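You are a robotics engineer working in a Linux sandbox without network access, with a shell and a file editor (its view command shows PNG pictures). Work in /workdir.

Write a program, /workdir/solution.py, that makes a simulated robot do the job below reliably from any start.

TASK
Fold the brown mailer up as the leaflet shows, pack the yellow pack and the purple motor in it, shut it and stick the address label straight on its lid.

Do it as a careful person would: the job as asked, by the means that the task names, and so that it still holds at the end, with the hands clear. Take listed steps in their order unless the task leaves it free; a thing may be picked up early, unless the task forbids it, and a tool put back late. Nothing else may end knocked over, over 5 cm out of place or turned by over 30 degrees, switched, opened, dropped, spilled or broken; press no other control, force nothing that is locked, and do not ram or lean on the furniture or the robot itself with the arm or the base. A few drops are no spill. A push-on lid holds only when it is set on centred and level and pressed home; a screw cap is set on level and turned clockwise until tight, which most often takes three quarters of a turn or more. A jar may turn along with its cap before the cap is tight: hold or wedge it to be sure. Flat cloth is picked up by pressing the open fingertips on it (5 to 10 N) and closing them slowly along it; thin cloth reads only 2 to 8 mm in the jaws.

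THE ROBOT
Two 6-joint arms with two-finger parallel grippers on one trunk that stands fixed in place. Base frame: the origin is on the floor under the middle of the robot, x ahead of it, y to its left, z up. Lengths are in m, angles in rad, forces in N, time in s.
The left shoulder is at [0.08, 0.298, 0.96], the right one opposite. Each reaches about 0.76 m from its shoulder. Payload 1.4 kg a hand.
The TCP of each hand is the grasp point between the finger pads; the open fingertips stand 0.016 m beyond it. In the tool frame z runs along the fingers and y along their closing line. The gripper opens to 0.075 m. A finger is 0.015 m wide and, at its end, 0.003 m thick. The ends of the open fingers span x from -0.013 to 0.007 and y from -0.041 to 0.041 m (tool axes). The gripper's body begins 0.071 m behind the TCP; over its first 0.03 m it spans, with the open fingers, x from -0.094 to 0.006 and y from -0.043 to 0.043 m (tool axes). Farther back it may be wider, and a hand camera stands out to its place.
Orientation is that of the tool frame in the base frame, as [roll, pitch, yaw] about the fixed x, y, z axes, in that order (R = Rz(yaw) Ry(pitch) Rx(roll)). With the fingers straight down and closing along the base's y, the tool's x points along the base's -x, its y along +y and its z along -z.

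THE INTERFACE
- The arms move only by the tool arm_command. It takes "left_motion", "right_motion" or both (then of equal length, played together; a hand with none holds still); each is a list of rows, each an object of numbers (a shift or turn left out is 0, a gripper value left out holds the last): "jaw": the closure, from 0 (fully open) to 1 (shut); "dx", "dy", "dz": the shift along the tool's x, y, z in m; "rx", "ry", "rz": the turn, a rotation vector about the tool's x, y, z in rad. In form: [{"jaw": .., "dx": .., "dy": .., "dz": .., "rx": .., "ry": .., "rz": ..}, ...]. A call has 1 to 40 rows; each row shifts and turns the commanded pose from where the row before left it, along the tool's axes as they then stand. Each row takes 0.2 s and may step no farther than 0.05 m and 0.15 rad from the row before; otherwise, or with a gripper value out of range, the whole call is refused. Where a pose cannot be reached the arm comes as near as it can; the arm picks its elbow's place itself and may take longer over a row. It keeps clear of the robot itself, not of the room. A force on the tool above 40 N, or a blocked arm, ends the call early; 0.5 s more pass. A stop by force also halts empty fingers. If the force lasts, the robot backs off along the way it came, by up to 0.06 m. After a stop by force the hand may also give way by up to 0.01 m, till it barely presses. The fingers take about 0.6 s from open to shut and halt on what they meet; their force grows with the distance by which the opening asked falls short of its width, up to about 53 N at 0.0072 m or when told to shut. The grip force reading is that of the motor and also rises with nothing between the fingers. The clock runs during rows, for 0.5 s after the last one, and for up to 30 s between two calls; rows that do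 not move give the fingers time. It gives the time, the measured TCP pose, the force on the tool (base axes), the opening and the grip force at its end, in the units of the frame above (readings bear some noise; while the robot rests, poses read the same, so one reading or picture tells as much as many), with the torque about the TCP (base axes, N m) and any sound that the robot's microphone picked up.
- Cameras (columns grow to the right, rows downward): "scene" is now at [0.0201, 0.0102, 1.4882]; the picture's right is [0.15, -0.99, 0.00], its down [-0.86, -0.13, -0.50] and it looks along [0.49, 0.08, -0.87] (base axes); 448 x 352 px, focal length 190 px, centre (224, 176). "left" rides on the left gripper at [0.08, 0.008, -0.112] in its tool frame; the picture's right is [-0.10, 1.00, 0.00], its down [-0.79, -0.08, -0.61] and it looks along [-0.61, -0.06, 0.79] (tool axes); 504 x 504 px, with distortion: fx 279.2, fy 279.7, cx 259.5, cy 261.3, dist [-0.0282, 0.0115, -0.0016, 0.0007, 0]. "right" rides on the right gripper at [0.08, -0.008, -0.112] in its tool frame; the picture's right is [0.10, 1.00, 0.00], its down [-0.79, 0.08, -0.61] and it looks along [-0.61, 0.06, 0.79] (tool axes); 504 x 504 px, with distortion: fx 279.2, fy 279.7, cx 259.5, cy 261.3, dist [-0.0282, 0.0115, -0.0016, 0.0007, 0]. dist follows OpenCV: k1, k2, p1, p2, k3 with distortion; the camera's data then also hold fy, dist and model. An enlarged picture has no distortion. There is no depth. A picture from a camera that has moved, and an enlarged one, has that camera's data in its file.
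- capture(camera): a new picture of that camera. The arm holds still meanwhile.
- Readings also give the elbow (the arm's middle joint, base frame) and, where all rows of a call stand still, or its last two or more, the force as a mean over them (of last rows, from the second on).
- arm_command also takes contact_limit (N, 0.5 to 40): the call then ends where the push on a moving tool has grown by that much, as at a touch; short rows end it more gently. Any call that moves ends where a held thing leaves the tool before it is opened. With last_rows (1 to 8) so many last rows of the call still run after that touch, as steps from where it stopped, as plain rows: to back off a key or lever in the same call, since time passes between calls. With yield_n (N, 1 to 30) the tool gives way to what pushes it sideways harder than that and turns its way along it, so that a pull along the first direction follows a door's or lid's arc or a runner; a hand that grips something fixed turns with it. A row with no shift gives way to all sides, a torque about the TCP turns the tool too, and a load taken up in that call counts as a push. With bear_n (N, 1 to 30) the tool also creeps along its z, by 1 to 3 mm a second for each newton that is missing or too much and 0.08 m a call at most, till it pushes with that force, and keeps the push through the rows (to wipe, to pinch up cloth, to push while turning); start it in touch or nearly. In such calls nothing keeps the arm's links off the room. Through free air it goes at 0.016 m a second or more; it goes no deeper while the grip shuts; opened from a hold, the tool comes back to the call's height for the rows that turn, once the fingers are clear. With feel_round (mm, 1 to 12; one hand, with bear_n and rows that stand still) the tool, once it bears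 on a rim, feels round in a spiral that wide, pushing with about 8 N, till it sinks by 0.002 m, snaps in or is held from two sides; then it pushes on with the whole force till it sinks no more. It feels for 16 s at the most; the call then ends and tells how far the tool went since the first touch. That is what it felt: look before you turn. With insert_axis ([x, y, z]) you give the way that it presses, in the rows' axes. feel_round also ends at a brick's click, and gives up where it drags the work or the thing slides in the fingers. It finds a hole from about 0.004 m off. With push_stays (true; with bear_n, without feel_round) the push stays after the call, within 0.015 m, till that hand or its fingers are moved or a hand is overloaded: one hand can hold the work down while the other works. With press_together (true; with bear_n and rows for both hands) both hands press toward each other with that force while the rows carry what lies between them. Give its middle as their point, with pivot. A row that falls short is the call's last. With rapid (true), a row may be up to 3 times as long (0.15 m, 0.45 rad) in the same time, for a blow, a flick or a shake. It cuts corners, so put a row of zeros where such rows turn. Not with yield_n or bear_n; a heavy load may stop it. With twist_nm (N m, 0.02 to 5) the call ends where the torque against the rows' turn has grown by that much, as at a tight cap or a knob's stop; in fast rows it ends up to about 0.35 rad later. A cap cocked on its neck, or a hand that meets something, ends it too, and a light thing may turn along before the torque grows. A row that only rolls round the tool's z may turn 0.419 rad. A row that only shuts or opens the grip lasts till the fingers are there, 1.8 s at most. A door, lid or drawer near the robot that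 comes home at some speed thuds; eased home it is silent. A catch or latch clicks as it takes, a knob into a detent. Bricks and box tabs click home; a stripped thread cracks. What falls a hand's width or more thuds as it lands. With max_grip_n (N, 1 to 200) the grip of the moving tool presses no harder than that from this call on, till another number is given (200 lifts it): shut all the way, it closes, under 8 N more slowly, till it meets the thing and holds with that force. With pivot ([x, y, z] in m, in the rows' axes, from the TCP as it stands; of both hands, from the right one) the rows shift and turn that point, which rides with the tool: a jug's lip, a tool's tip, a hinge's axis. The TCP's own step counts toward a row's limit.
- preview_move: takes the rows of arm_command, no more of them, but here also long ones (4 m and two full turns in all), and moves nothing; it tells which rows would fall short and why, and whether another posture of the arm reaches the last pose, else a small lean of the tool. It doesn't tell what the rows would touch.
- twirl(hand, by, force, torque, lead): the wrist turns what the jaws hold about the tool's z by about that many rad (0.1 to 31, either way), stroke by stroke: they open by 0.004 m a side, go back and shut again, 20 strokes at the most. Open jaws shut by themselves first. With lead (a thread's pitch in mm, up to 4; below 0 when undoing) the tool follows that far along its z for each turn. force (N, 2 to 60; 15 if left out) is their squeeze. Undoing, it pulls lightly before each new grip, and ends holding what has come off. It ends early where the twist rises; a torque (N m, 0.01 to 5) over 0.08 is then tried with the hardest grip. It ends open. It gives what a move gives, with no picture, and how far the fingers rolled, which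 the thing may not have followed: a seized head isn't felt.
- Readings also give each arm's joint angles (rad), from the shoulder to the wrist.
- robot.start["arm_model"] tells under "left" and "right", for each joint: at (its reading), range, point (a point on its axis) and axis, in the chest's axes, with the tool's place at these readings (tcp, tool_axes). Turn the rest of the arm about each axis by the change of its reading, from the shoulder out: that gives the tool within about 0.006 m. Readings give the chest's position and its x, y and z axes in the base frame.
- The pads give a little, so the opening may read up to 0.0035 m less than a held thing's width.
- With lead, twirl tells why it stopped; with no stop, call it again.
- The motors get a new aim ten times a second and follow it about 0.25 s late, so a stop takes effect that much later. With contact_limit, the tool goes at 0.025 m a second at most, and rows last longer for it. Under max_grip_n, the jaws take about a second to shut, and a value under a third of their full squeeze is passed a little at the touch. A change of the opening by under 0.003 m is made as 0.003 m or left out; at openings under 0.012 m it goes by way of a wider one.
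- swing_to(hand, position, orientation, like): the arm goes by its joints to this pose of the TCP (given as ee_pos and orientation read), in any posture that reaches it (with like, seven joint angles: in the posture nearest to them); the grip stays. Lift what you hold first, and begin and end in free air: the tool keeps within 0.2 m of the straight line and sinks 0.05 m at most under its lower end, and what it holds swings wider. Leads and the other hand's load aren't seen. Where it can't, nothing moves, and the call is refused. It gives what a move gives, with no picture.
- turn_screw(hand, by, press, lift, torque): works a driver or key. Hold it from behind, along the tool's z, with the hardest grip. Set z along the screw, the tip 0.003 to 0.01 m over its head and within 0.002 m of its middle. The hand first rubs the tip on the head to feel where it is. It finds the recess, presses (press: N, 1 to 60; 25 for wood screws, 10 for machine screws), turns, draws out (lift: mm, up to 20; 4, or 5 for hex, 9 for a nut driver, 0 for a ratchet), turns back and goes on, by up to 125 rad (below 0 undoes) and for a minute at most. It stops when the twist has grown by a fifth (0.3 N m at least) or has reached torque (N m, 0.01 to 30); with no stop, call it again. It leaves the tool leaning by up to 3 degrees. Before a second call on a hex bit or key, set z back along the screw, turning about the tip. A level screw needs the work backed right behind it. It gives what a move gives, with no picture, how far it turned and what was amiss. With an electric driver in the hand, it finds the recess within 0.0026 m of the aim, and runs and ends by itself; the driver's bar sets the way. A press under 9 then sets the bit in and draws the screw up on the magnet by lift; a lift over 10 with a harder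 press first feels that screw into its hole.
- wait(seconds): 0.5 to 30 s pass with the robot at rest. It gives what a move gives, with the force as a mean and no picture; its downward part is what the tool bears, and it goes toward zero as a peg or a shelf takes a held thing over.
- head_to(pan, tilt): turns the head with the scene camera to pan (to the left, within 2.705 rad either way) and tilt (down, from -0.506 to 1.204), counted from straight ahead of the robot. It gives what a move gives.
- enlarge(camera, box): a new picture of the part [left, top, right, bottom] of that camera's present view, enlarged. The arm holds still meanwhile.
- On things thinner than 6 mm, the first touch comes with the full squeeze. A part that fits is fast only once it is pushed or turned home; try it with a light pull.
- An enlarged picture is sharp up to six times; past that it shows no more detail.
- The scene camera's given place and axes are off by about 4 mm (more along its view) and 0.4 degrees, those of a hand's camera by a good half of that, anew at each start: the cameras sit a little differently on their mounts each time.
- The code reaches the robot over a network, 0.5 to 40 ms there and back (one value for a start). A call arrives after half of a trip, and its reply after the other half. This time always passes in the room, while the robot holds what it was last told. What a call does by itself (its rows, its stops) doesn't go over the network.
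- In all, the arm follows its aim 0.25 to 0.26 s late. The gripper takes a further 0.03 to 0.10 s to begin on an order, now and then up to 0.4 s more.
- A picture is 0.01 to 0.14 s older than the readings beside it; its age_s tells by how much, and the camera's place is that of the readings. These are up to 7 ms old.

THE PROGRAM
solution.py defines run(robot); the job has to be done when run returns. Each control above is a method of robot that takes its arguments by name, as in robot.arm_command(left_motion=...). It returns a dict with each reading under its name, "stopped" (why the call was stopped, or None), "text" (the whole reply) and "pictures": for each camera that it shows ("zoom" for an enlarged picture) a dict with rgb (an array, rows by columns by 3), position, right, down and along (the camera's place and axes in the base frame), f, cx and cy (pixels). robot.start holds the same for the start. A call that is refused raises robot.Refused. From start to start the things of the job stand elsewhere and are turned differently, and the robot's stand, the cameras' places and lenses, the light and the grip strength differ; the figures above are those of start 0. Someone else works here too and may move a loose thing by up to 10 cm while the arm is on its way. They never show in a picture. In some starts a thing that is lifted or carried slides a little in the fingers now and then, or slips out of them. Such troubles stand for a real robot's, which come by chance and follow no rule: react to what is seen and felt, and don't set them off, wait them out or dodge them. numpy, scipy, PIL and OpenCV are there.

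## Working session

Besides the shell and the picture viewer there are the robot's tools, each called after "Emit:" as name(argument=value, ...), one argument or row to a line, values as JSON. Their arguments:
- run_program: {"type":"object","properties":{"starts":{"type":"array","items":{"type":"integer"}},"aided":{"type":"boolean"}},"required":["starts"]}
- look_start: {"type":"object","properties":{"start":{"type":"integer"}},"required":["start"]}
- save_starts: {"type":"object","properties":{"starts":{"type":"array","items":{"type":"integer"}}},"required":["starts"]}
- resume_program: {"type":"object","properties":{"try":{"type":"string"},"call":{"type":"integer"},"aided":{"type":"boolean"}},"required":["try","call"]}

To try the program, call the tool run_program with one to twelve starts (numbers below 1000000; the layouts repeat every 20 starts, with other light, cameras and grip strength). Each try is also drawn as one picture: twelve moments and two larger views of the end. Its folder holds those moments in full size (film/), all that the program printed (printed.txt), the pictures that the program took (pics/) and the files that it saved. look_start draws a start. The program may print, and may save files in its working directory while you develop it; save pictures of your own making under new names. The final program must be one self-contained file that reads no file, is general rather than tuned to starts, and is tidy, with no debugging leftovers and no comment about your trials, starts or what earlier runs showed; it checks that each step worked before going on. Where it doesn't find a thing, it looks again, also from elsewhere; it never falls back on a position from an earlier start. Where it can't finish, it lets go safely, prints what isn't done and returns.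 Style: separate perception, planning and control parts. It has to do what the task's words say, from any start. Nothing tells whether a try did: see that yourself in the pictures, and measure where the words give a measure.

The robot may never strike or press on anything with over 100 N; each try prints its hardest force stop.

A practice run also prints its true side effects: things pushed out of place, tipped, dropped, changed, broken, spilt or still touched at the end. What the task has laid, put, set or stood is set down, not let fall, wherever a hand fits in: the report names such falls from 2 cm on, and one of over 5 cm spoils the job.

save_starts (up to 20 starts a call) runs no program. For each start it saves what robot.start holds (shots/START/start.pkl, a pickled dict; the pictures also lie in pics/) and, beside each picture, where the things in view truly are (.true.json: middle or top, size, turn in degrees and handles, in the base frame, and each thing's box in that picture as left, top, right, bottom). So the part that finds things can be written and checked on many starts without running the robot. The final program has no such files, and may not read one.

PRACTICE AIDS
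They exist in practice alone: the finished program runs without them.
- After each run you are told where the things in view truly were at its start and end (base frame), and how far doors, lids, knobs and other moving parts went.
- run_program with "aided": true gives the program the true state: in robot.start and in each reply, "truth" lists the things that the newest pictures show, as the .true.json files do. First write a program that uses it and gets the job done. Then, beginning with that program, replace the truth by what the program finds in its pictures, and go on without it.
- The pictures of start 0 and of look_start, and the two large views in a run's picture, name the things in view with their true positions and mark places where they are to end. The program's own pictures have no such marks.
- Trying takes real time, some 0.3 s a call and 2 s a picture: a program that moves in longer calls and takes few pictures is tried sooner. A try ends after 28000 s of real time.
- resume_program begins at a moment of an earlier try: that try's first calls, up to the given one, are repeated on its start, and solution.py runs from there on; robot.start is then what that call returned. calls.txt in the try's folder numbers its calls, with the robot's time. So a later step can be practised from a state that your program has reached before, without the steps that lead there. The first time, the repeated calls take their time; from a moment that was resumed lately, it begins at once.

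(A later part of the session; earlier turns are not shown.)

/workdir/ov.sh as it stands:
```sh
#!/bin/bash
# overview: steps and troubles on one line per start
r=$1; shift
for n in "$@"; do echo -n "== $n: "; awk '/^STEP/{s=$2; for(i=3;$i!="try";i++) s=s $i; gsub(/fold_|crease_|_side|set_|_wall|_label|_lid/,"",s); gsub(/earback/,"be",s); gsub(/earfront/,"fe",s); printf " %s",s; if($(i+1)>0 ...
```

Emit:
run_program(
  starts=[52000,52022,51004,52045,52066,52087,52109,52131,52153,52174,52196,52217],
  aided=true,
)

```text
start 52000: the program ran to its end; ended at 974 s after 474 calls; force stops 0; side effects: none; picture: runs/089_start52000/film.png
truly, at the start (base frame, m): brown mailer middle [0.392, 0.072, 0.75], turned -72.0 degrees; yellow pack middle [0.349, 0.377, 0.762], turned -173.0 degrees; brown mailer inside top [0.395, 0.073, 0.752], turned -72.0 degrees; purple motor middle [0.447, 0.414, 0.767], turned 127.0 degrees; address label middle [0.41, -0.261, 0.824], turned -90.0 degrees; brown mailer left inner wall middle [0.334, 0.25, 0.75], turned to -0.0 degrees (shut 90.0, open 0.0); brown mailer left wall top middle [0.345, 0.217, 0.75], turned to -0.0 degrees (shut 90.0, open 0.0); brown mailer right front ear middle [0.345, -0.051, 0.75], turned to -0.0 degrees (shut 90.0, open 0.0); brown mailer left outer wall middle [0.356, 0.182, 0.75], turned to -0.0 degrees (shut 90.0, open 0.0); brown mailer front wall middle [0.312, 0.046, 0.75], turned to 0.0 degrees (shut 90.0, open 0.0); brown mailer left front ear middle [0.282, 0.144, 0.75], turned to -0.0 degrees (shut 90.0, open 0.0); brown mailer left back ear middle [0.439, 0.195, 0.75], turned to 0.0 degrees (shut 90.0, open 0.0); brown mailer right outer wall middle [0.427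, -0.038, 0.75], turned to 0.0 degrees (shut 90.0, open 0.0); brown mailer right wall top middle [0.439, -0.072, 0.75], turned to -0.0 degrees (shut 90.0, open 0.0); brown mailer right inner wall middle [0.449, -0.106, 0.75], turned to -0.0 degrees (shut 90.0, open 0.0); brown mailer left lid wing middle [0.52, 0.214, 0.75], turned to 0.0 degrees (shut 90.0, open 0.0)
truly, at the end (base frame, m): purple motor middle [0.476, 0.046, 0.77], turned -177.0 degrees; address label middle [0.481, 0.006, 0.815], turned -85.0 degrees; label feeder middle [0.453, -0.26, 0.786], turned -90.0 degrees; model lighthouse middle [0.59, -0.71, 0.866], turned -90.0 degrees; teal platter middle [0.59, -0.71, 0.814], turned -90.0 degrees
truly, parts that move: brown mailer left inner wall turns from 90 (shut) to 0 (open) degrees: -0 at the start, -0 to 110.4 on the way, 88.1 at the end; brown mailer left wall top turns from 90 (shut) to 0 (open) degrees: -0 at the start, -0 to 98 on the way, 91.3 at the end; brown mailer right front ear turns from 90 (shut) to 0 (open) degrees: -0 at the start, -12.3 to 172 on the way, 89.5 at the end; brown mailer left outer wall turns from 90 (shut) to 0 (open) degrees: -0 at the start, -0 to 90.3 on the way, 89.6 at the end; brown mailer front wall turns from 90 (shut) to 0 (open) degrees: 0 at the start, -0.2 to 140.9 on the way, 89.2 at the end; brown mailer left front ear turns from 90 (shut) to 0 (open) degrees: -0 at the start, -12.3 to 169.3 on the way, 89.4 at the end; brown mailer left back ear turns from 90 (shut) to 0 (open) degrees: 0 at the start, -41.4 to 161.6 on the way, 89.5 at the end; brown mailer right outer wall turns from 90 (shut) to 0 (open) degrees: 0 at the start, 0 to 90.3 on the way, 89.6 at the end
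DONE ('smooth_label', ())

start 52022: the program ran to its end; ended at 308 s after 164 calls; force stops 0; side effects: none; picture: runs/089_start52022/film.png
truly, at the start (base frame, m): brown mailer middle [0.484, 0.034, 0.75], turned 43.0 degrees; yellow pack middle [0.574, 0.303, 0.762], turned -67.0 degrees; brown mailer inside top [0.481, 0.037, 0.752], turned 43.0 degrees; purple motor middle [0.33, 0.331, 0.767], turned 87.0 degrees; address label middle [0.416, -0.242, 0.824], turned -90.0 degrees; brown mailer left inner wall middle [0.347, -0.094, 0.75], turned to -0.0 degrees (shut 90.0, open 0.0); brown mailer left wall top middle [0.373, -0.07, 0.75], turned to -0.0 degrees (shut 90.0, open 0.0); brown mailer left back ear middle [0.352, 0.024, 0.75], turned to 0.0 degrees (shut 90.0, open 0.0); brown mailer left outer wall middle [0.399, -0.045, 0.75], turned to -0.0 degrees (shut 90.0, open 0.0); brown mailer left lid wing middle [0.3, 0.09, 0.75], turned to 0.0 degrees (shut 90.0, open 0.0); brown mailer left front ear middle [0.465, -0.096, 0.75], turned to -0.0 degrees (shut 90.0, open 0.0); brown mailer back wall middle [0.426, 0.095, 0.75], turned to -0.0 degrees (shut 90.0, open 0.0); brown mailer lid middle [0.37, 0.156, 0.75], turned to -0.0 degrees (shut 90.0, open 0.0); label feeder middle [0.459, -0.242, 0.786], turned -90.0 degrees; parcel board middle [0.487, 0.073, 0.744], turned -90.0 degrees; brown mailer tuck flap middle [0.316, 0.213, 0.75], turned to -0.0 degrees (shut 90.0, open 0.0)
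truly, at the end (base frame, m): brown mailer middle [0.492, -0.012, 0.772], turned 6.0 degrees; yellow pack middle [0.574, 0.303, 0.762], turned -67.0 degrees; brown mailer inside top [0.492, -0.008, 0.772], turned 6.0 degrees; purple motor middle [0.33, 0.331, 0.767], turned 87.0 degrees; address label middle [0.416, -0.242, 0.824], turned -90.0 degrees; label feeder middle [0.459, -0.242, 0.786], turned -90.0 degrees; model lighthouse middle [0.59, -0.71, 0.866], turned -90.0 degrees; teal platter middle [0.59, -0.71, 0.814], turned -90.0 degrees; new white coupler middle [0.59, -0.71, 0.794], turned -90.0 degrees; brown mailer tuck flap middle [0.467, 0.227, 0.754], turned to 0.1 degrees (shut 90.0, open 0.0)
truly, parts that move: brown mailer left inner wall turns from 90 (shut) to 0 (open) degrees: -0 at the start, -0 to -0 on the way, -0 at the end; brown mailer left wall top turns from 90 (shut) to 0 (open) degrees: -0 at the start, -0 to -0 on the way, -0 at the end; brown mailer left back ear turns from 90 (shut) to 0 (open) degrees: 0 at the start, -2.8 to 0.6 on the way, 0.1 at the end; brown mailer left outer wall turns from 90 (shut) to 0 (open) degrees: -0 at the start, -0.1 to 0.8 on the way, 0 at the end; brown mailer left lid wing turns from 90 (shut) to 0 (open) degrees: 0 at the start, -0.4 to 0.5 on the way, -0.4 at the end; brown mailer left front ear turns from 90 (shut) to 0 (open) degrees: -0 at the start, -14 to -0 on the way, -0.9 at the end; brown mailer back wall turns from 90 (shut) to 0 (open) degrees: -0 at the start, -0 to 63.8 on the way, 23.6 at the end; brown mailer lid turns from 90 (shut) to 0 (open) degrees: -0 at the start, -0 to 16.8 on the way, 1.9 at the end
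STOP ('begin', ())

start 51004: the program ran to its end; ended at 1032 s after 504 calls; force stops 0; side effects: none; picture: runs/089_start51004/film.png
truly, at the start (base frame, m): brown mailer middle [0.358, 0.193, 0.75], turned -90.0 degrees; yellow pack middle [0.531, 0.51, 0.762], turned 68.0 degrees; brown mailer inside top [0.362, 0.193, 0.752], turned -90.0 degrees; purple motor middle [0.263, 0.405, 0.767], turned 130.0 degrees; address label middle [0.358, -0.122, 0.824], turned -90.0 degrees; brown mailer right inner wall middle [0.356, 0.006, 0.75], turned to -0.0 degrees (shut 90.0, open 0.0); brown mailer right front ear middle [0.275, 0.091, 0.75], turned to -0.0 degrees (shut 90.0, open 0.0); brown mailer right wall top middle [0.357, 0.041, 0.75], turned to -0.0 degrees (shut 90.0, open 0.0); brown mailer right outer wall middle [0.357, 0.077, 0.75], turned to 0.0 degrees (shut 90.0, open 0.0); label feeder middle [0.401, -0.122, 0.786], turned -90.0 degrees; brown mailer left front ear middle [0.276, 0.296, 0.75], turned to -0.0 degrees (shut 90.0, open 0.0); brown mailer right back ear middle [0.44, 0.09, 0.75], turned to 0.0 degrees (shut 90.0, open 0.0); brown mailer left wall top middle [0.359, 0.345, 0.75], turned to -0.0 degrees (shut 90.0, open 0.0); brown mailer left outer wall middle [0.359, 0.309, 0.75], turned to -0.0 degrees (shut 90.0, open 0.0); brown mailer front wall middle [0.274, 0.194, 0.75], turned to 0.0 degrees (shut 90.0, open 0.0); brown mailer left inner wall middle [0.359, 0.38, 0.75], turned to -0.0 degrees (shut 90.0, open 0.0)
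truly, at the end (base frame, m): brown mailer middle [0.422, 0.153, 0.75], turned -90.0 degrees; purple motor middle [0.425, 0.175, 0.77], turned -179.0 degrees; address label middle [0.425, 0.14, 0.815], turned -89.0 degrees; model lighthouse middle [0.54, -0.61, 0.866], turned -90.0 degrees; teal platter middle [0.54, -0.61, 0.814], turned -90.0 degrees; brown mailer left wall top middle [0.422, 0.233, 0.815], turned to 91.8 degrees (shut 90.0, open 0.0); brown mailer left outer wall middle [0.422, 0.236, 0.783], turned to 89.6 degrees (shut 90.0, open 0.0); brown mailer left inner wall middle [0.422, 0.229, 0.784], turned to 87.5 degrees (shut 90.0, open 0.0); label feeder middle [0.401, -0.122, 0.786], turned -91.0 degrees
truly, parts that move: brown mailer right inner wall turns from 90 (shut) to 0 (open) degrees: -0 at the start, -0 to 110.7 on the way, 89.4 at the end; brown mailer right front ear turns from 90 (shut) to 0 (open) degrees: -0 at the start, -11.2 to 158.2 on the way, 89.4 at the end; brown mailer right wall top turns from 90 (shut) to 0 (open) degrees: -0 at the start, -0 to 98.2 on the way, 90 at the end; brown mailer right outer wall turns from 90 (shut) to 0 (open) degrees: 0 at the start, 0 to 90.3 on the way, 89.6 at the end; brown mailer left front ear turns from 90 (shut) to 0 (open) degrees: -0 at the start, -11.2 to 171.9 on the way, 89.5 at the end; brown mailer right back ear turns from 90 (shut) to 0 (open) degrees: 0 at the start, -51.6 to 156.5 on the way, 89.5 at the end; brown mailer left wall top turns from 90 (shut) to 0 (open) degrees: -0 at the start, -0 to 98.1 on the way, 91.8 at the end; brown mailer left outer wall turns from 90 (shut) to 0 (open) degrees: -0 at the start, -0 to 90.3 on the way, 89.6 at the end
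DONE ('smooth_label', ())

start 52045: the program ran to its end; ended at 1073 s after 539 calls; force stops 0; side effects: none; picture: runs/089_start52045/film.png
truly, at the start (base frame, m): brown mailer middle [0.429, 0.019, 0.75], turned -107.0 degrees; yellow pack middle [0.436, 0.324, 0.762], turned 61.0 degrees; brown mailer inside top [0.433, 0.018, 0.752], turned -107.0 degrees; purple motor middle [0.647, 0.181, 0.767], turned -150.0 degrees; address label middle [0.461, -0.306, 0.824], turned -90.0 degrees; brown mailer right inner wall middle [0.376, -0.16, 0.75], turned to -0.0 degrees (shut 90.0, open 0.0); brown mailer right wall top middle [0.386, -0.126, 0.75], turned to -0.0 degrees (shut 90.0, open 0.0); brown mailer right front ear middle [0.321, -0.055, 0.75], turned to -0.0 degrees (shut 90.0, open 0.0); brown mailer left front ear middle [0.38, 0.141, 0.75], turned to -0.0 degrees (shut 90.0, open 0.0); brown mailer right outer wall middle [0.396, -0.092, 0.75], turned to 0.0 degrees (shut 90.0, open 0.0); brown mailer left wall top middle [0.473, 0.165, 0.75], turned to -0.0 degrees (shut 90.0, open 0.0); brown mailer left inner wall middle [0.483, 0.198, 0.75], turned to -0.0 degrees (shut 90.0, open 0.0); brown mailer left outer wall middle [0.462, 0.13, 0.75], turned to -0.0 degrees (shut 90.0, open 0.0); brown mailer right back ear middle [0.479, -0.103, 0.75], turned to 0.0 degrees (shut 90.0, open 0.0); brown mailer front wall middle [0.349, 0.043, 0.75], turned to 0.0 degrees (shut 90.0, open 0.0); brown mailer back wall middle [0.51, -0.005, 0.75], turned to -0.0 degrees (shut 90.0, open 0.0)
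truly, at the end (base frame, m): brown mailer middle [0.442, -0.014, 0.75], turned -96.0 degrees; purple motor middle [0.445, 0.013, 0.77], turned 173.0 degrees; address label middle [0.447, -0.026, 0.815], turned -96.0 degrees; label feeder middle [0.504, -0.305, 0.786], turned -90.0 degrees
truly, parts that move: brown mailer right inner wall turns from 90 (shut) to 0 (open) degrees: -0 at the start, -0 to 110.4 on the way, 89.3 at the end; brown mailer right wall top turns from 90 (shut) to 0 (open) degrees: -0 at the start, -0 to 98.2 on the way, 90 at the end; brown mailer right front ear turns from 90 (shut) to 0 (open) degrees: -0 at the start, -12.5 to 166.4 on the way, 89.4 at the end; brown mailer left front ear turns from 90 (shut) to 0 (open) degrees: -0 at the start, -12.5 to 165.7 on the way, 89.4 at the end; brown mailer right outer wall turns from 90 (shut) to 0 (open) degrees: 0 at the start, 0 to 90.4 on the way, 89.6 at the end; brown mailer left wall top turns from 90 (shut) to 0 (open) degrees: -0 at the start, -0.2 to 98.2 on the way, 90.1 at the end; brown mailer left inner wall turns from 90 (shut) to 0 (open) degrees: -0 at the start, -0 to 111.1 on the way, 89.2 at the end; brown mailer left outer wall turns from 90 (shut) to 0 (open) degrees: -0 at the start, -0 to 90.4 on the way, 89.6 at the end
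DONE ('smooth_label', ())

start 52066: the program ran to its end; ended at 1032 s after 503 calls; force stops 0; side effects: none; picture: runs/089_start52066/film.png
truly, at the start (base frame, m): brown mailer middle [0.463, 0.009, 0.75], turned -90.0 degrees; yellow pack middle [0.546, 0.196, 0.762], turned 177.0 degrees; brown mailer inside top [0.467, 0.009, 0.752], turned -90.0 degrees; purple motor middle [0.432, 0.369, 0.767], turned 90.0 degrees; address label middle [0.467, -0.306, 0.824], turned -90.0 degrees; brown mailer right front ear middle [0.381, -0.094, 0.75], turned to -0.0 degrees (shut 90.0, open 0.0); brown mailer left front ear middle [0.38, 0.111, 0.75], turned to -0.0 degrees (shut 90.0, open 0.0); brown mailer front wall middle [0.38, 0.009, 0.75], turned to 0.0 degrees (shut 90.0, open 0.0); brown mailer right outer wall middle [0.463, -0.107, 0.75], turned to 0.0 degrees (shut 90.0, open 0.0); brown mailer right wall top middle [0.463, -0.143, 0.75], turned to -0.0 degrees (shut 90.0, open 0.0); brown mailer right inner wall middle [0.464, -0.178, 0.75], turned to -0.0 degrees (shut 90.0, open 0.0); brown mailer left outer wall middle [0.463, 0.125, 0.75], turned to -0.0 degrees (shut 90.0, open 0.0); brown mailer left wall top middle [0.463, 0.161, 0.75], turned to -0.0 degrees (shut 90.0, open 0.0); brown mailer left inner wall middle [0.463, 0.196, 0.75], turned to -0.0 degrees (shut 90.0, open 0.0); brown mailer right back ear middle [0.546, -0.094, 0.75], turned to 0.0 degrees (shut 90.0, open 0.0); brown mailer left back ear middle [0.546, 0.112, 0.75], turned to 0.0 degrees (shut 90.0, open 0.0)
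truly, at the end (base frame, m): brown mailer middle [0.453, -0.024, 0.75], turned -96.0 degrees; purple motor middle [0.455, 0.003, 0.77], turned 173.0 degrees; address label middle [0.457, -0.038, 0.815], turned -95.0 degrees; label feeder middle [0.51, -0.306, 0.786], turned -90.0 degrees
truly, parts that move: brown mailer right front ear turns from 90 (shut) to 0 (open) degrees: -0 at the start, -11.2 to 165.2 on the way, 89.4 at the end; brown mailer left front ear turns from 90 (shut) to 0 (open) degrees: -0 at the start, -11.2 to 162.3 on the way, 89.4 at the end; brown mailer front wall turns from 90 (shut) to 0 (open) degrees: 0 at the start, 0 to 140.3 on the way, 89.2 at the end; brown mailer right outer wall turns from 90 (shut) to 0 (open) degrees: 0 at the start, 0 to 90.4 on the way, 89.6 at the end; brown mailer right wall top turns from 90 (shut) to 0 (open) degrees: -0 at the start, -0 to 98 on the way, 90.1 at the end; brown mailer right inner wall turns from 90 (shut) to 0 (open) degrees: -0 at the start, -0 to 111.2 on the way, 89.3 at the end; brown mailer left outer wall turns from 90 (shut) to 0 (open) degrees: -0 at the start, -0 to 90.3 on the way, 89.6 at the end; brown mailer left wall top turns from 90 (shut) to 0 (open) degrees: -0 at the start, -0.3 to 98.1 on the way, 90.3 at the end
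DONE ('smooth_label', ())

start 52087: the program ran to its end; ended at 1193 s after 588 calls; force stops 0; side effects: none; picture: runs/089_start52087/film.png
truly, at the start (base frame, m): brown mailer middle [0.466, 0.07, 0.75], turned -90.0 degrees; yellow pack middle [0.629, 0.262, 0.762], turned 38.0 degrees; brown mailer inside top [0.47, 0.07, 0.752], turned -90.0 degrees; purple motor middle [0.402, 0.332, 0.767], turned -21.0 degrees; address label middle [0.469, -0.245, 0.824], turned -90.0 degrees; brown mailer left front ear middle [0.384, 0.173, 0.75], turned to -0.0 degrees (shut 90.0, open 0.0); brown mailer left inner wall middle [0.466, 0.257, 0.75], turned to -0.0 degrees (shut 90.0, open 0.0); brown mailer left wall top middle [0.466, 0.222, 0.75], turned to -0.0 degrees (shut 90.0, open 0.0); brown mailer right front ear middle [0.384, -0.033, 0.75], turned to -0.0 degrees (shut 90.0, open 0.0); brown mailer left outer wall middle [0.466, 0.186, 0.75], turned to -0.0 degrees (shut 90.0, open 0.0); brown mailer front wall middle [0.383, 0.07, 0.75], turned to 0.0 degrees (shut 90.0, open 0.0); brown mailer right wall top middle [0.466, -0.082, 0.75], turned to -0.0 degrees (shut 90.0, open 0.0); brown mailer right outer wall middle [0.466, -0.046, 0.75], turned to 0.0 degrees (shut 90.0, open 0.0); brown mailer right inner wall middle [0.466, -0.117, 0.75], turned to -0.0 degrees (shut 90.0, open 0.0); brown mailer left back ear middle [0.549, 0.173, 0.75], turned to 0.0 degrees (shut 90.0, open 0.0); label feeder middle [0.512, -0.245, 0.786], turned -90.0 degrees
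truly, at the end (base frame, m): brown mailer middle [0.418, 0.133, 0.75], turned -95.0 degrees; brown mailer inside top [0.422, 0.132, 0.752], turned -95.0 degrees; purple motor middle [0.416, 0.157, 0.77], turned -4.0 degrees; address label middle [0.423, 0.119, 0.815], turned -95.0 degrees; label feeder middle [0.513, -0.245, 0.786], turned -90.0 degrees; brown mailer left wall top middle [0.426, 0.212, 0.816], turned to 90.1 degrees (shut 90.0, open 0.0); brown mailer left outer wall middle [0.426, 0.216, 0.783], turned to 89.6 degrees (shut 90.0, open 0.0); model lighthouse middle [0.64, -0.66, 0.866], turned -90.0 degrees; brown mailer left inner wall middle [0.426, 0.209, 0.784], turned to 89.3 degrees (shut 90.0, open 0.0); brown mailer left lid wing middle [0.426, 0.201, 0.79], turned to 98.4 degrees (shut 90.0, open 0.0); teal platter middle [0.64, -0.66, 0.814], turned -90.0 degrees
truly, parts that move: brown mailer left front ear turns from 90 (shut) to 0 (open) degrees: -0 at the start, -10.7 to 163.2 on the way, 89.4 at the end; brown mailer left inner wall turns from 90 (shut) to 0 (open) degrees: -0 at the start, -0 to 110.7 on the way, 89.3 at the end; brown mailer left wall top turns from 90 (shut) to 0 (open) degrees: -0 at the start, -0.3 to 98.2 on the way, 90.1 at the end; brown mailer right front ear turns from 90 (shut) to 0 (open) degrees: -0 at the start, -10.7 to 165 on the way, 89.4 at the end; brown mailer left outer wall turns from 90 (shut) to 0 (open) degrees: -0 at the start, -0 to 90.4 on the way, 89.6 at the end; brown mailer front wall turns from 90 (shut) to 0 (open) degrees: 0 at the start, 0 to 140.1 on the way, 89.2 at the end; brown mailer right wall top turns from 90 (shut) to 0 (open) degrees: -0 at the start, -0 to 98.1 on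 the way, 90.1 at the end; brown mailer right outer wall turns from 90 (shut) to 0 (open) degrees: 0 at the start, 0 to 90.4 on the way, 89.6 at the end
DONE ('smooth_label', ())

start 52109: the program ran to its end; ended at 1074 s after 507 calls; force stops 0; side effects: none; picture: runs/089_start52109/film.png
truly, at the start (base frame, m): brown mailer middle [0.363, 0.134, 0.75], turned -89.0 degrees; yellow pack middle [0.534, 0.344, 0.762], turned -34.0 degrees; brown mailer inside top [0.367, 0.134, 0.752], turned -89.0 degrees; purple motor middle [0.433, 0.469, 0.767], turned 104.0 degrees; address label middle [0.368, -0.181, 0.824], turned -89.0 degrees; brown mailer right front ear middle [0.281, 0.03, 0.75], turned to -0.0 degrees (shut 90.0, open 0.0); brown mailer right outer wall middle [0.364, 0.018, 0.75], turned to 0.0 degrees (shut 90.0, open 0.0); brown mailer right wall top middle [0.364, -0.018, 0.75], turned to -0.0 degrees (shut 90.0, open 0.0); brown mailer right inner wall middle [0.364, -0.053, 0.75], turned to -0.0 degrees (shut 90.0, open 0.0); brown mailer front wall middle [0.279, 0.133, 0.75], turned to 0.0 degrees (shut 90.0, open 0.0); brown mailer left inner wall middle [0.361, 0.32, 0.75], turned to -0.0 degrees (shut 90.0, open 0.0); brown mailer left wall top middle [0.361, 0.285, 0.75], turned to -0.0 degrees (shut 90.0, open 0.0); brown mailer left front ear middle [0.279, 0.235, 0.75], turned to -0.0 degrees (shut 90.0, open 0.0); brown mailer left outer wall middle [0.362, 0.25, 0.75], turned to -0.0 degrees (shut 90.0, open 0.0); brown mailer right back ear middle [0.446, 0.032, 0.75], turned to 0.0 degrees (shut 90.0, open 0.0); label feeder middle [0.411, -0.181, 0.786], turned -89.0 degrees
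truly, at the end (base frame, m): purple motor middle [0.45, 0.012, 0.77], turned 174.0 degrees; address label middle [0.453, -0.025, 0.815], turned -94.0 degrees; model lighthouse middle [0.54, -0.61, 0.866], turned -90.0 degrees; teal platter middle [0.54, -0.61, 0.814], turned -90.0 degrees; label feeder middle [0.412, -0.181, 0.786], turned -90.0 degrees
truly, parts that move: brown mailer right front ear turns from 90 (shut) to 0 (open) degrees: -0 at the start, -12.4 to 163.7 on the way, 89.4 at the end; brown mailer right outer wall turns from 90 (shut) to 0 (open) degrees: 0 at the start, 0 to 90.4 on the way, 89.6 at the end; brown mailer right wall top turns from 90 (shut) to 0 (open) degrees: -0 at the start, -0 to 98.2 on the way, 89.9 at the end; brown mailer right inner wall turns from 90 (shut) to 0 (open) degrees: -0 at the start, -0 to 110.1 on the way, 89.5 at the end; brown mailer front wall turns from 90 (shut) to 0 (open) degrees: 0 at the start, 0 to 140.9 on the way, 89.2 at the end; brown mailer left inner wall turns from 90 (shut) to 0 (open) degrees: -0 at the start, -0 to 110.9 on the way, 88.5 at the end; brown mailer left wall top turns from 90 (shut) to 0 (open) degrees: -0 at the start, -0.1 to 98.1 on the way, 90.9 at the end; brown mailer left front ear turns from 90 (shut) to 0 (open) degrees: -0 at the start, -12.4 to 171.9 on the way, 89.5 at the end
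DONE ('smooth_label', ())

start 52131: the program ran to its end; ended at 1005 s after 483 calls; force stops 0; side effects: none; picture: runs/089_start52131/film.png
truly, at the start (base frame, m): brown mailer middle [0.462, 0.04, 0.75], turned -84.0 degrees; yellow pack middle [0.586, 0.347, 0.762], turned -10.0 degrees; brown mailer inside top [0.466, 0.04, 0.752], turned -84.0 degrees; purple motor middle [0.441, 0.371, 0.767], turned 5.0 degrees; address label middle [0.456, -0.301, 0.824], turned -90.0 degrees; brown mailer left front ear middle [0.369, 0.133, 0.75], turned to -0.0 degrees (shut 90.0, open 0.0); brown mailer left inner wall middle [0.442, 0.225, 0.75], turned to -0.0 degrees (shut 90.0, open 0.0); brown mailer left wall top middle [0.446, 0.191, 0.75], turned to -0.0 degrees (shut 90.0, open 0.0); brown mailer left outer wall middle [0.449, 0.155, 0.75], turned to -0.0 degrees (shut 90.0, open 0.0); label feeder middle [0.499, -0.301, 0.786], turned -90.0 degrees; brown mailer front wall middle [0.379, 0.031, 0.75], turned to 0.0 degrees (shut 90.0, open 0.0); brown mailer left back ear middle [0.533, 0.151, 0.75], turned to 0.0 degrees (shut 90.0, open 0.0); brown mailer back wall middle [0.546, 0.049, 0.75], turned to -0.0 degrees (shut 90.0, open 0.0); brown mailer left lid wing middle [0.617, 0.153, 0.75], turned to 0.0 degrees (shut 90.0, open 0.0); brown mailer right inner wall middle [0.482, -0.146, 0.75], turned to -0.0 degrees (shut 90.0, open 0.0); parcel board middle [0.528, 0.014, 0.744], turned -90.0 degrees
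truly, at the end (base frame, m): purple motor middle [0.464, 0.013, 0.77], turned -3.0 degrees; address label middle [0.469, -0.024, 0.815], turned -95.0 degrees; label feeder middle [0.499, -0.301, 0.786], turned -90.0 degrees
truly, parts that move: brown mailer left front ear turns from 90 (shut) to 0 (open) degrees: -0 at the start, -16.7 to 167.2 on the way, 89.4 at the end; brown mailer left inner wall turns from 90 (shut) to 0 (open) degrees: -0 at the start, -0 to 110.7 on the way, 89 at the end; brown mailer left wall top turns from 90 (shut) to 0 (open) degrees: -0 at the start, -0 to 98.2 on the way, 90.4 at the end; brown mailer left outer wall turns from 90 (shut) to 0 (open) degrees: -0 at the start, -0 to 90.4 on the way, 89.6 at the end; brown mailer front wall turns from 90 (shut) to 0 (open) degrees: 0 at the start, 0 to 142.4 on the way, 89.2 at the end; brown mailer left back ear turns from 90 (shut) to 0 (open) degrees: 0 at the start, -50.9 to 160.5 on the way, 89.5 at the end; brown mailer back wall turns from 90 (shut) to 0 (open) degrees: -0 at the start, -0 to 154.1 on the way, 91.2 at the end; brown mailer left lid wing turns from 90 (shut) to 0 (open) degrees: 0 at the start, 0 to 167.9 on the way, 100.2 at the end
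DONE ('smooth_label', ())

start 52153: the program ran to its end; ended at 1148 s after 554 calls; force stops 0; side effects: none; picture: runs/089_start52153/film.png
truly, at the start (base frame, m): brown mailer middle [0.415, 0.14, 0.75], turned -90.0 degrees; yellow pack middle [0.622, 0.441, 0.762], turned 162.0 degrees; brown mailer inside top [0.419, 0.14, 0.752], turned -90.0 degrees; purple motor middle [0.524, 0.321, 0.767], turned -22.0 degrees; address label middle [0.418, -0.175, 0.824], turned -90.0 degrees; brown mailer right front ear middle [0.332, 0.037, 0.75], turned to -0.0 degrees (shut 90.0, open 0.0); brown mailer front wall middle [0.331, 0.14, 0.75], turned to 0.0 degrees (shut 90.0, open 0.0); brown mailer right outer wall middle [0.415, 0.024, 0.75], turned to 0.0 degrees (shut 90.0, open 0.0); brown mailer right wall top middle [0.415, -0.012, 0.75], turned to -0.0 degrees (shut 90.0, open 0.0); brown mailer right inner wall middle [0.415, -0.047, 0.75], turned to -0.0 degrees (shut 90.0, open 0.0); brown mailer right back ear middle [0.498, 0.037, 0.75], turned to 0.0 degrees (shut 90.0, open 0.0); brown mailer left front ear middle [0.332, 0.243, 0.75], turned to -0.0 degrees (shut 90.0, open 0.0); label feeder middle [0.461, -0.175, 0.786], turned -90.0 degrees; parcel board middle [0.49, 0.14, 0.744], turned -90.0 degrees; brown mailer back wall middle [0.499, 0.14, 0.75], turned to -0.0 degrees (shut 90.0, open 0.0); brown mailer left outer wall middle [0.415, 0.256, 0.75], turned to -0.0 degrees (shut 90.0, open 0.0)
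truly, at the end (base frame, m): brown mailer middle [0.491, 0.017, 0.75], turned -91.0 degrees; purple motor middle [0.479, 0.045, 0.762], turned -2.0 degrees; address label middle [0.492, 0.003, 0.815], turned -91.0 degrees; model lighthouse middle [0.59, -0.61, 0.866], turned -90.0 degrees; teal platter middle [0.59, -0.61, 0.814], turned -90.0 degrees; label feeder middle [0.461, -0.175, 0.786], turned -90.0 degrees
truly, parts that move: brown mailer right front ear turns from 90 (shut) to 0 (open) degrees: -0 at the start, -9.3 to 167.7 on the way, 89.4 at the end; brown mailer front wall turns from 90 (shut) to 0 (open) degrees: 0 at the start, -0.1 to 140 on the way, 89.2 at the end; brown mailer right outer wall turns from 90 (shut) to 0 (open) degrees: 0 at the start, 0 to 90.4 on the way, 89.6 at the end; brown mailer right wall top turns from 90 (shut) to 0 (open) degrees: -0 at the start, -0 to 98 on the way, 89.6 at the end; brown mailer right inner wall turns from 90 (shut) to 0 (open) degrees: -0 at the start, -0 to 111.7 on the way, 89.7 at the end; brown mailer right back ear turns from 90 (shut) to 0 (open) degrees: 0 at the start, -50.6 to 172 on the way, 89.5 at the end; brown mailer left front ear turns from 90 (shut) to 0 (open) degrees: -0 at the start, -9.3 to 171.3 on the way, 89.5 at the end; brown mailer back wall turns from 90 (shut) to 0 (open) degrees: -0 at the start, -0 to 154 on the way, 91.2 at the end
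DONE ('smooth_label', ())

start 52174: the program ran to its end; ended at 1000 s after 489 calls; force stops 0; side effects: none; picture: runs/089_start52174/film.png
truly, at the start (base frame, m): brown mailer middle [0.462, -0.016, 0.75], turned -90.0 degrees; yellow pack middle [0.548, 0.306, 0.762], turned 172.0 degrees; brown mailer inside top [0.466, -0.016, 0.752], turned -90.0 degrees; purple motor middle [0.434, 0.329, 0.767], turned 100.0 degrees; address label middle [0.468, -0.331, 0.824], turned -90.0 degrees; brown mailer right front ear middle [0.381, -0.119, 0.75], turned to -0.0 degrees (shut 90.0, open 0.0); brown mailer front wall middle [0.379, -0.016, 0.75], turned to 0.0 degrees (shut 90.0, open 0.0); brown mailer right outer wall middle [0.463, -0.132, 0.75], turned to 0.0 degrees (shut 90.0, open 0.0); brown mailer right wall top middle [0.464, -0.167, 0.75], turned to -0.0 degrees (shut 90.0, open 0.0); brown mailer right inner wall middle [0.464, -0.202, 0.75], turned to -0.0 degrees (shut 90.0, open 0.0); brown mailer left front ear middle [0.379, 0.086, 0.75], turned to -0.0 degrees (shut 90.0, open 0.0); brown mailer right back ear middle [0.546, -0.118, 0.75], turned to 0.0 degrees (shut 90.0, open 0.0); parcel board middle [0.537, -0.015, 0.744], turned -90.0 degrees; label feeder middle [0.511, -0.33, 0.786], turned -90.0 degrees; brown mailer back wall middle [0.547, -0.015, 0.75], turned to -0.0 degrees (shut 90.0, open 0.0); brown mailer left outer wall middle [0.462, 0.1, 0.75], turned to -0.0 degrees (shut 90.0, open 0.0)
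truly, at the end (base frame, m): purple motor middle [0.448, 0.036, 0.77], turned -174.0 degrees; address label middle [0.456, -0.002, 0.815], turned -83.0 degrees; label feeder middle [0.511, -0.33, 0.786], turned -90.0 degrees
truly, parts that move: brown mailer right front ear turns from 90 (shut) to 0 (open) degrees: -0 at the start, -12.4 to 164.2 on the way, 89.5 at the end; brown mailer front wall turns from 90 (shut) to 0 (open) degrees: 0 at the start, 0 to 140.9 on the way, 89.2 at the end; brown mailer right outer wall turns from 90 (shut) to 0 (open) degrees: 0 at the start, 0 to 90.4 on the way, 89.6 at the end; brown mailer right wall top turns from 90 (shut) to 0 (open) degrees: -0 at the start, -0 to 98.2 on the way, 90.3 at the end; brown mailer right inner wall turns from 90 (shut) to 0 (open) degrees: -0 at the start, -0 to 110.1 on the way, 89.1 at the end; brown mailer left front ear turns from 90 (shut) to 0 (open) degrees: -0 at the start, -12.4 to 168.4 on the way, 89.5 at the end; brown mailer right back ear turns from 90 (shut) to 0 (open) degrees: 0 at the start, -32 to 153.5 on the way, 89.5 at the end; brown mailer back wall turns from 90 (shut) to 0 (open) degrees: -0 at the start, -0 to 149.4 on the way, 91.2 at the end
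DONE ('smooth_label', ())

start 52196: the program ran to its end; ended at 1156 s after 527 calls; force stops 0; side effects: none; picture: runs/089_start52196/film.png
truly, at the start (base frame, m): brown mailer middle [0.463, 0.17, 0.75], turned -90.0 degrees; yellow pack middle [0.623, 0.355, 0.762], turned -179.0 degrees; brown mailer inside top [0.467, 0.17, 0.752], turned -90.0 degrees; purple motor middle [0.509, 0.501, 0.767], turned -86.0 degrees; address label middle [0.463, -0.145, 0.824], turned -90.0 degrees; brown mailer left front ear middle [0.381, 0.273, 0.75], turned to -0.0 degrees (shut 90.0, open 0.0); brown mailer front wall middle [0.379, 0.17, 0.75], turned to 0.0 degrees (shut 90.0, open 0.0); brown mailer right front ear middle [0.379, 0.068, 0.75], turned to -0.0 degrees (shut 90.0, open 0.0); brown mailer left outer wall middle [0.464, 0.286, 0.75], turned to -0.0 degrees (shut 90.0, open 0.0); brown mailer left wall top middle [0.464, 0.321, 0.75], turned to -0.0 degrees (shut 90.0, open 0.0); brown mailer left inner wall middle [0.464, 0.356, 0.75], turned to -0.0 degrees (shut 90.0, open 0.0); brown mailer right inner wall middle [0.461, -0.017, 0.75], turned to -0.0 degrees (shut 90.0, open 0.0); brown mailer right wall top middle [0.462, 0.018, 0.75], turned to -0.0 degrees (shut 90.0, open 0.0); brown mailer right outer wall middle [0.462, 0.054, 0.75], turned to 0.0 degrees (shut 90.0, open 0.0); brown mailer left back ear middle [0.546, 0.271, 0.75], turned to 0.0 degrees (shut 90.0, open 0.0); label feeder middle [0.506, -0.146, 0.786], turned -90.0 degrees
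truly, at the end (base frame, m): purple motor middle [0.446, 0.053, 0.77], turned -172.0 degrees; address label middle [0.45, 0.014, 0.815], turned -82.0 degrees; model lighthouse middle [0.64, -0.61, 0.866], turned -90.0 degrees; teal platter middle [0.64, -0.61, 0.814], turned -90.0 degrees
truly, parts that move: brown mailer left front ear turns from 90 (shut) to 0 (open) degrees: -0 at the start, -13.1 to 172 on the way, 89.5 at the end; brown mailer front wall turns from 90 (shut) to 0 (open) degrees: 0 at the start, -0.1 to 141.2 on the way, 89.2 at the end; brown mailer right front ear turns from 90 (shut) to 0 (open) degrees: -0 at the start, -13.1 to 162.8 on the way, 89.4 at the end; brown mailer left outer wall turns from 90 (shut) to 0 (open) degrees: -0 at the start, -0 to 90.4 on the way, 89.6 at the end; brown mailer left wall top turns from 90 (shut) to 0 (open) degrees: -0 at the start, -0.2 to 98.2 on the way, 90.9 at the end; brown mailer left inner wall turns from 90 (shut) to 0 (open) degrees: -0 at the start, -0 to 111 on the way, 88.5 at the end; brown mailer right inner wall turns from 90 (shut) to 0 (open) degrees: -0 at the start, -0 to 111.1 on the way, 89 at the end; brown mailer right wall top turns from 90 (shut) to 0 (open) degrees: -0 at the start, -0 to 97.9 on the way, 90.4 at the end
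DONE ('smooth_label', ())

start 52217: the program ran to its end; ended at 1126 s after 565 calls; force stops 0; side effects: none; picture: runs/089_start52217/film.png
truly, at the start (base frame, m): brown mailer middle [0.519, -0.087, 0.75], turned 32.0 degrees; yellow pack middle [0.679, 0.183, 0.762], turned -111.0 degrees; brown mailer inside top [0.517, -0.083, 0.752], turned 32.0 degrees; purple motor middle [0.427, 0.308, 0.767], turned 130.0 degrees; address label middle [0.468, -0.375, 0.824], turned -90.0 degrees; brown mailer left inner wall middle [0.361, -0.186, 0.75], turned to -0.0 degrees (shut 90.0, open 0.0); brown mailer left wall top middle [0.39, -0.168, 0.75], turned to -0.0 degrees (shut 90.0, open 0.0); brown mailer left back ear middle [0.388, -0.071, 0.75], turned to 0.0 degrees (shut 90.0, open 0.0); brown mailer left outer wall middle [0.421, -0.148, 0.75], turned to -0.0 degrees (shut 90.0, open 0.0); brown mailer left lid wing middle [0.35, 0.003, 0.75], turned to 0.0 degrees (shut 90.0, open 0.0); brown mailer left front ear middle [0.476, -0.211, 0.75], turned to -0.0 degrees (shut 90.0, open 0.0); brown mailer back wall middle [0.474, -0.016, 0.75], turned to -0.0 degrees (shut 90.0, open 0.0); brown mailer tuck flap middle [0.389, 0.121, 0.75], turned to -0.0 degrees (shut 90.0, open 0.0); brown mailer lid middle [0.431, 0.054, 0.75], turned to -0.0 degrees (shut 90.0, open 0.0); parcel board middle [0.54, -0.06, 0.744], turned -90.0 degrees; brown mailer front wall middle [0.564, -0.158, 0.75], turned to 0.0 degrees (shut 90.0, open 0.0)
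truly, at the end (base frame, m): purple motor middle [0.452, 0.012, 0.77], turned 176.0 degrees; address label middle [0.455, -0.027, 0.815], turned -94.0 degrees; label feeder middle [0.511, -0.375, 0.786], turned -90.0 degrees
truly, parts that move: brown mailer left inner wall turns from 90 (shut) to 0 (open) degrees: -0 at the start, -0 to 111.4 on the way, 89 at the end; brown mailer left wall top turns from 90 (shut) to 0 (open) degrees: -0 at the start, -0 to 98.1 on the way, 90.4 at the end; brown mailer left back ear turns from 90 (shut) to 0 (open) degrees: 0 at the start, -37.7 to 156.6 on the way, 89.5 at the end; brown mailer left outer wall turns from 90 (shut) to 0 (open) degrees: -0 at the start, -0.1 to 90.4 on the way, 89.6 at the end; brown mailer left lid wing turns from 90 (shut) to 0 (open) degrees: 0 at the start, -0.9 to 162.1 on the way, 96.1 at the end; brown mailer left front ear turns from 90 (shut) to 0 (open) degrees: -0 at the start, -12.8 to 170.7 on the way, 89.4 at the end; brown mailer back wall turns from 90 (shut) to 0 (open) degrees: -0 at the start, -0 to 150.6 on the way, 91.2 at the end; brown mailer tuck flap turns from 90 (shut) to 0 (open) degrees: -0 at the start, -1.5 to 115.4 on the way, 88.1 at the end
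DONE ('smooth_label', ())
```

```bash
cd /workdir; ./ov.sh 089 52000 52022 51004 52045 52066 52087 52109 52131 52153 52174 52196 52217 | cut -c1-620; grep -l FORCED runs/089*/log.txt; echo; grep -l WEAK runs/089*/log.txt
```

```text
== 52000:  begin front back back68 beL beR feL feR back87 rollL~ rollL seatL rollR~ rollR seatL seatR packpack~ packpack packmotor wingL wingR tuck~ tuck shut stick smooth => DONE ('smooth_label', ()) t=973 cpu=199
== 52022:  begin~ begin front begin#1@107[the jaws missed the front wall] begin#2@126[the jaws missed the front wall] begin#3@145[the jaws missed the front wall] begin#4@164 => STOP ('begin', ()) t=305 cpu=57
== 51004:  begin front back back68 beL beR~ beR feL feR back87 rollL seatL rollR~ rollR seatL seatR~ seatR packpack~ packpack packmotor packmotor#1@365 wingL wingR wingR#1@414 tuck shut stick smooth => DONE ('smooth_label', ()) t=1031 cpu=213
== 52045:  begin front back back68 beL~ beL beR~ beR feL feR back87 rollL seatL rollR~ rollR seatL seatR packpack~ packpack packmotor~ packmotor packmotor#1@392[the motor has been moved] packmotor#1@404 wingL wingR tuck~ tuck shut stick smooth => DONE ('smooth_label', ()) t=1072 cpu=236
== 52066:  begin front back back68 beL~ beL beR feL feR back87 rollL seatL flatten_wingR rollR~ rollR seatL seatR packpack~ packpack packmotor~ packmotor wingL wingR tuck~ tuck shut stick smooth => DONE ('smooth_label', ()) t=1031 cpu=211
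== 52087:  begin front back back68 beL~ beL beR~ beR feL feR back87 rollL seatL flatten_wingR rollR~ rollR seatL seatR packpack~ packpack[stopped in row 8 (left hand): the held] packpack#1@358~ packpack#1@372 packmotor~ packmotor wingL wingR wingL#1@461 tuck~ tuck shut~ shut stick smooth => DONE ('smooth_label', ()) t=1192 cpu=258
== 52109:  begin front back back68 beL~ beL beR~ beR feL feR back87 rollL~ rollL seatL rollR~ rollR seatL seatR packpack~ packpack packmotor wingL wingR~ wingR tuck~ tuck shut stick smooth => DONE ('smooth_label', ()) t=1074 cpu=252
== 52131:  begin front back back68 beL beR feL feR back87 rollL~ rollL seatL rollR~ rollR seatL seatR packpack~ packpack packmotor wingL wingR wingL#1@378 tuck~ tuck shut stick smooth => DONE ('smooth_label', ()) t=1004 cpu=218
== 52153:  begin front back back68 beL~ beL beR feL feR back87 rollL~ rollL seatL rollR~ beR#1@258 rollR seatL seatR~ seatR packpack packmotor[stopped in row 9 (left hand): the held] packmotor#1@378~ packmotor#1@392 nudgemotor[no room to shift the motor] nudgemotor#1@424[no room to shift the motor] nudgemotor#2@430 wingL wingR wingL#1@465 tuck shut stick smooth => DONE ('smooth_label', ()) t=1148 cpu=264
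== 52174:  begin front back back68 beL beR~ beR feL feR back87 rollL~ rollL seatL rollR~ rollR seatL seatR packpack~ packpack packmotor wingL wingR tuck~ tuck shut stick smooth => DONE ('smooth_label', ()) t=1000 cpu=223
== 52196:  begin front back~ back back68 beL beR~ beR feL feR back87 rollL~ rollL beR#1@257 seatL rollR~ rollR seatL seatR packpack~ packpack packmotor wingL wingR~ wingR tuck~ tuck shut stick smooth => DONE ('smooth_label', ()) t=1155 cpu=290
== 52217:  begin front back~ back back68 beL back68#1@149 beR~ beL#1@175 beR feL feR back87 rollL~ back87#1@249 rollL seatL rollR seatL seatR packpack~ packpack[the pack has been moved] packpack packpack#1@404 packmotor wingL wingR tuck~ tuck shut stick smooth => DONE ('smooth_label', ()) t=1125 cpu=236
runs/089_start51004/log.txt
runs/089_start52000/log.txt
runs/089_start52153/log.txt
runs/089_start52174/log.txt

runs/089_start52087/log.txt
runs/089_start52131/log.txt
```

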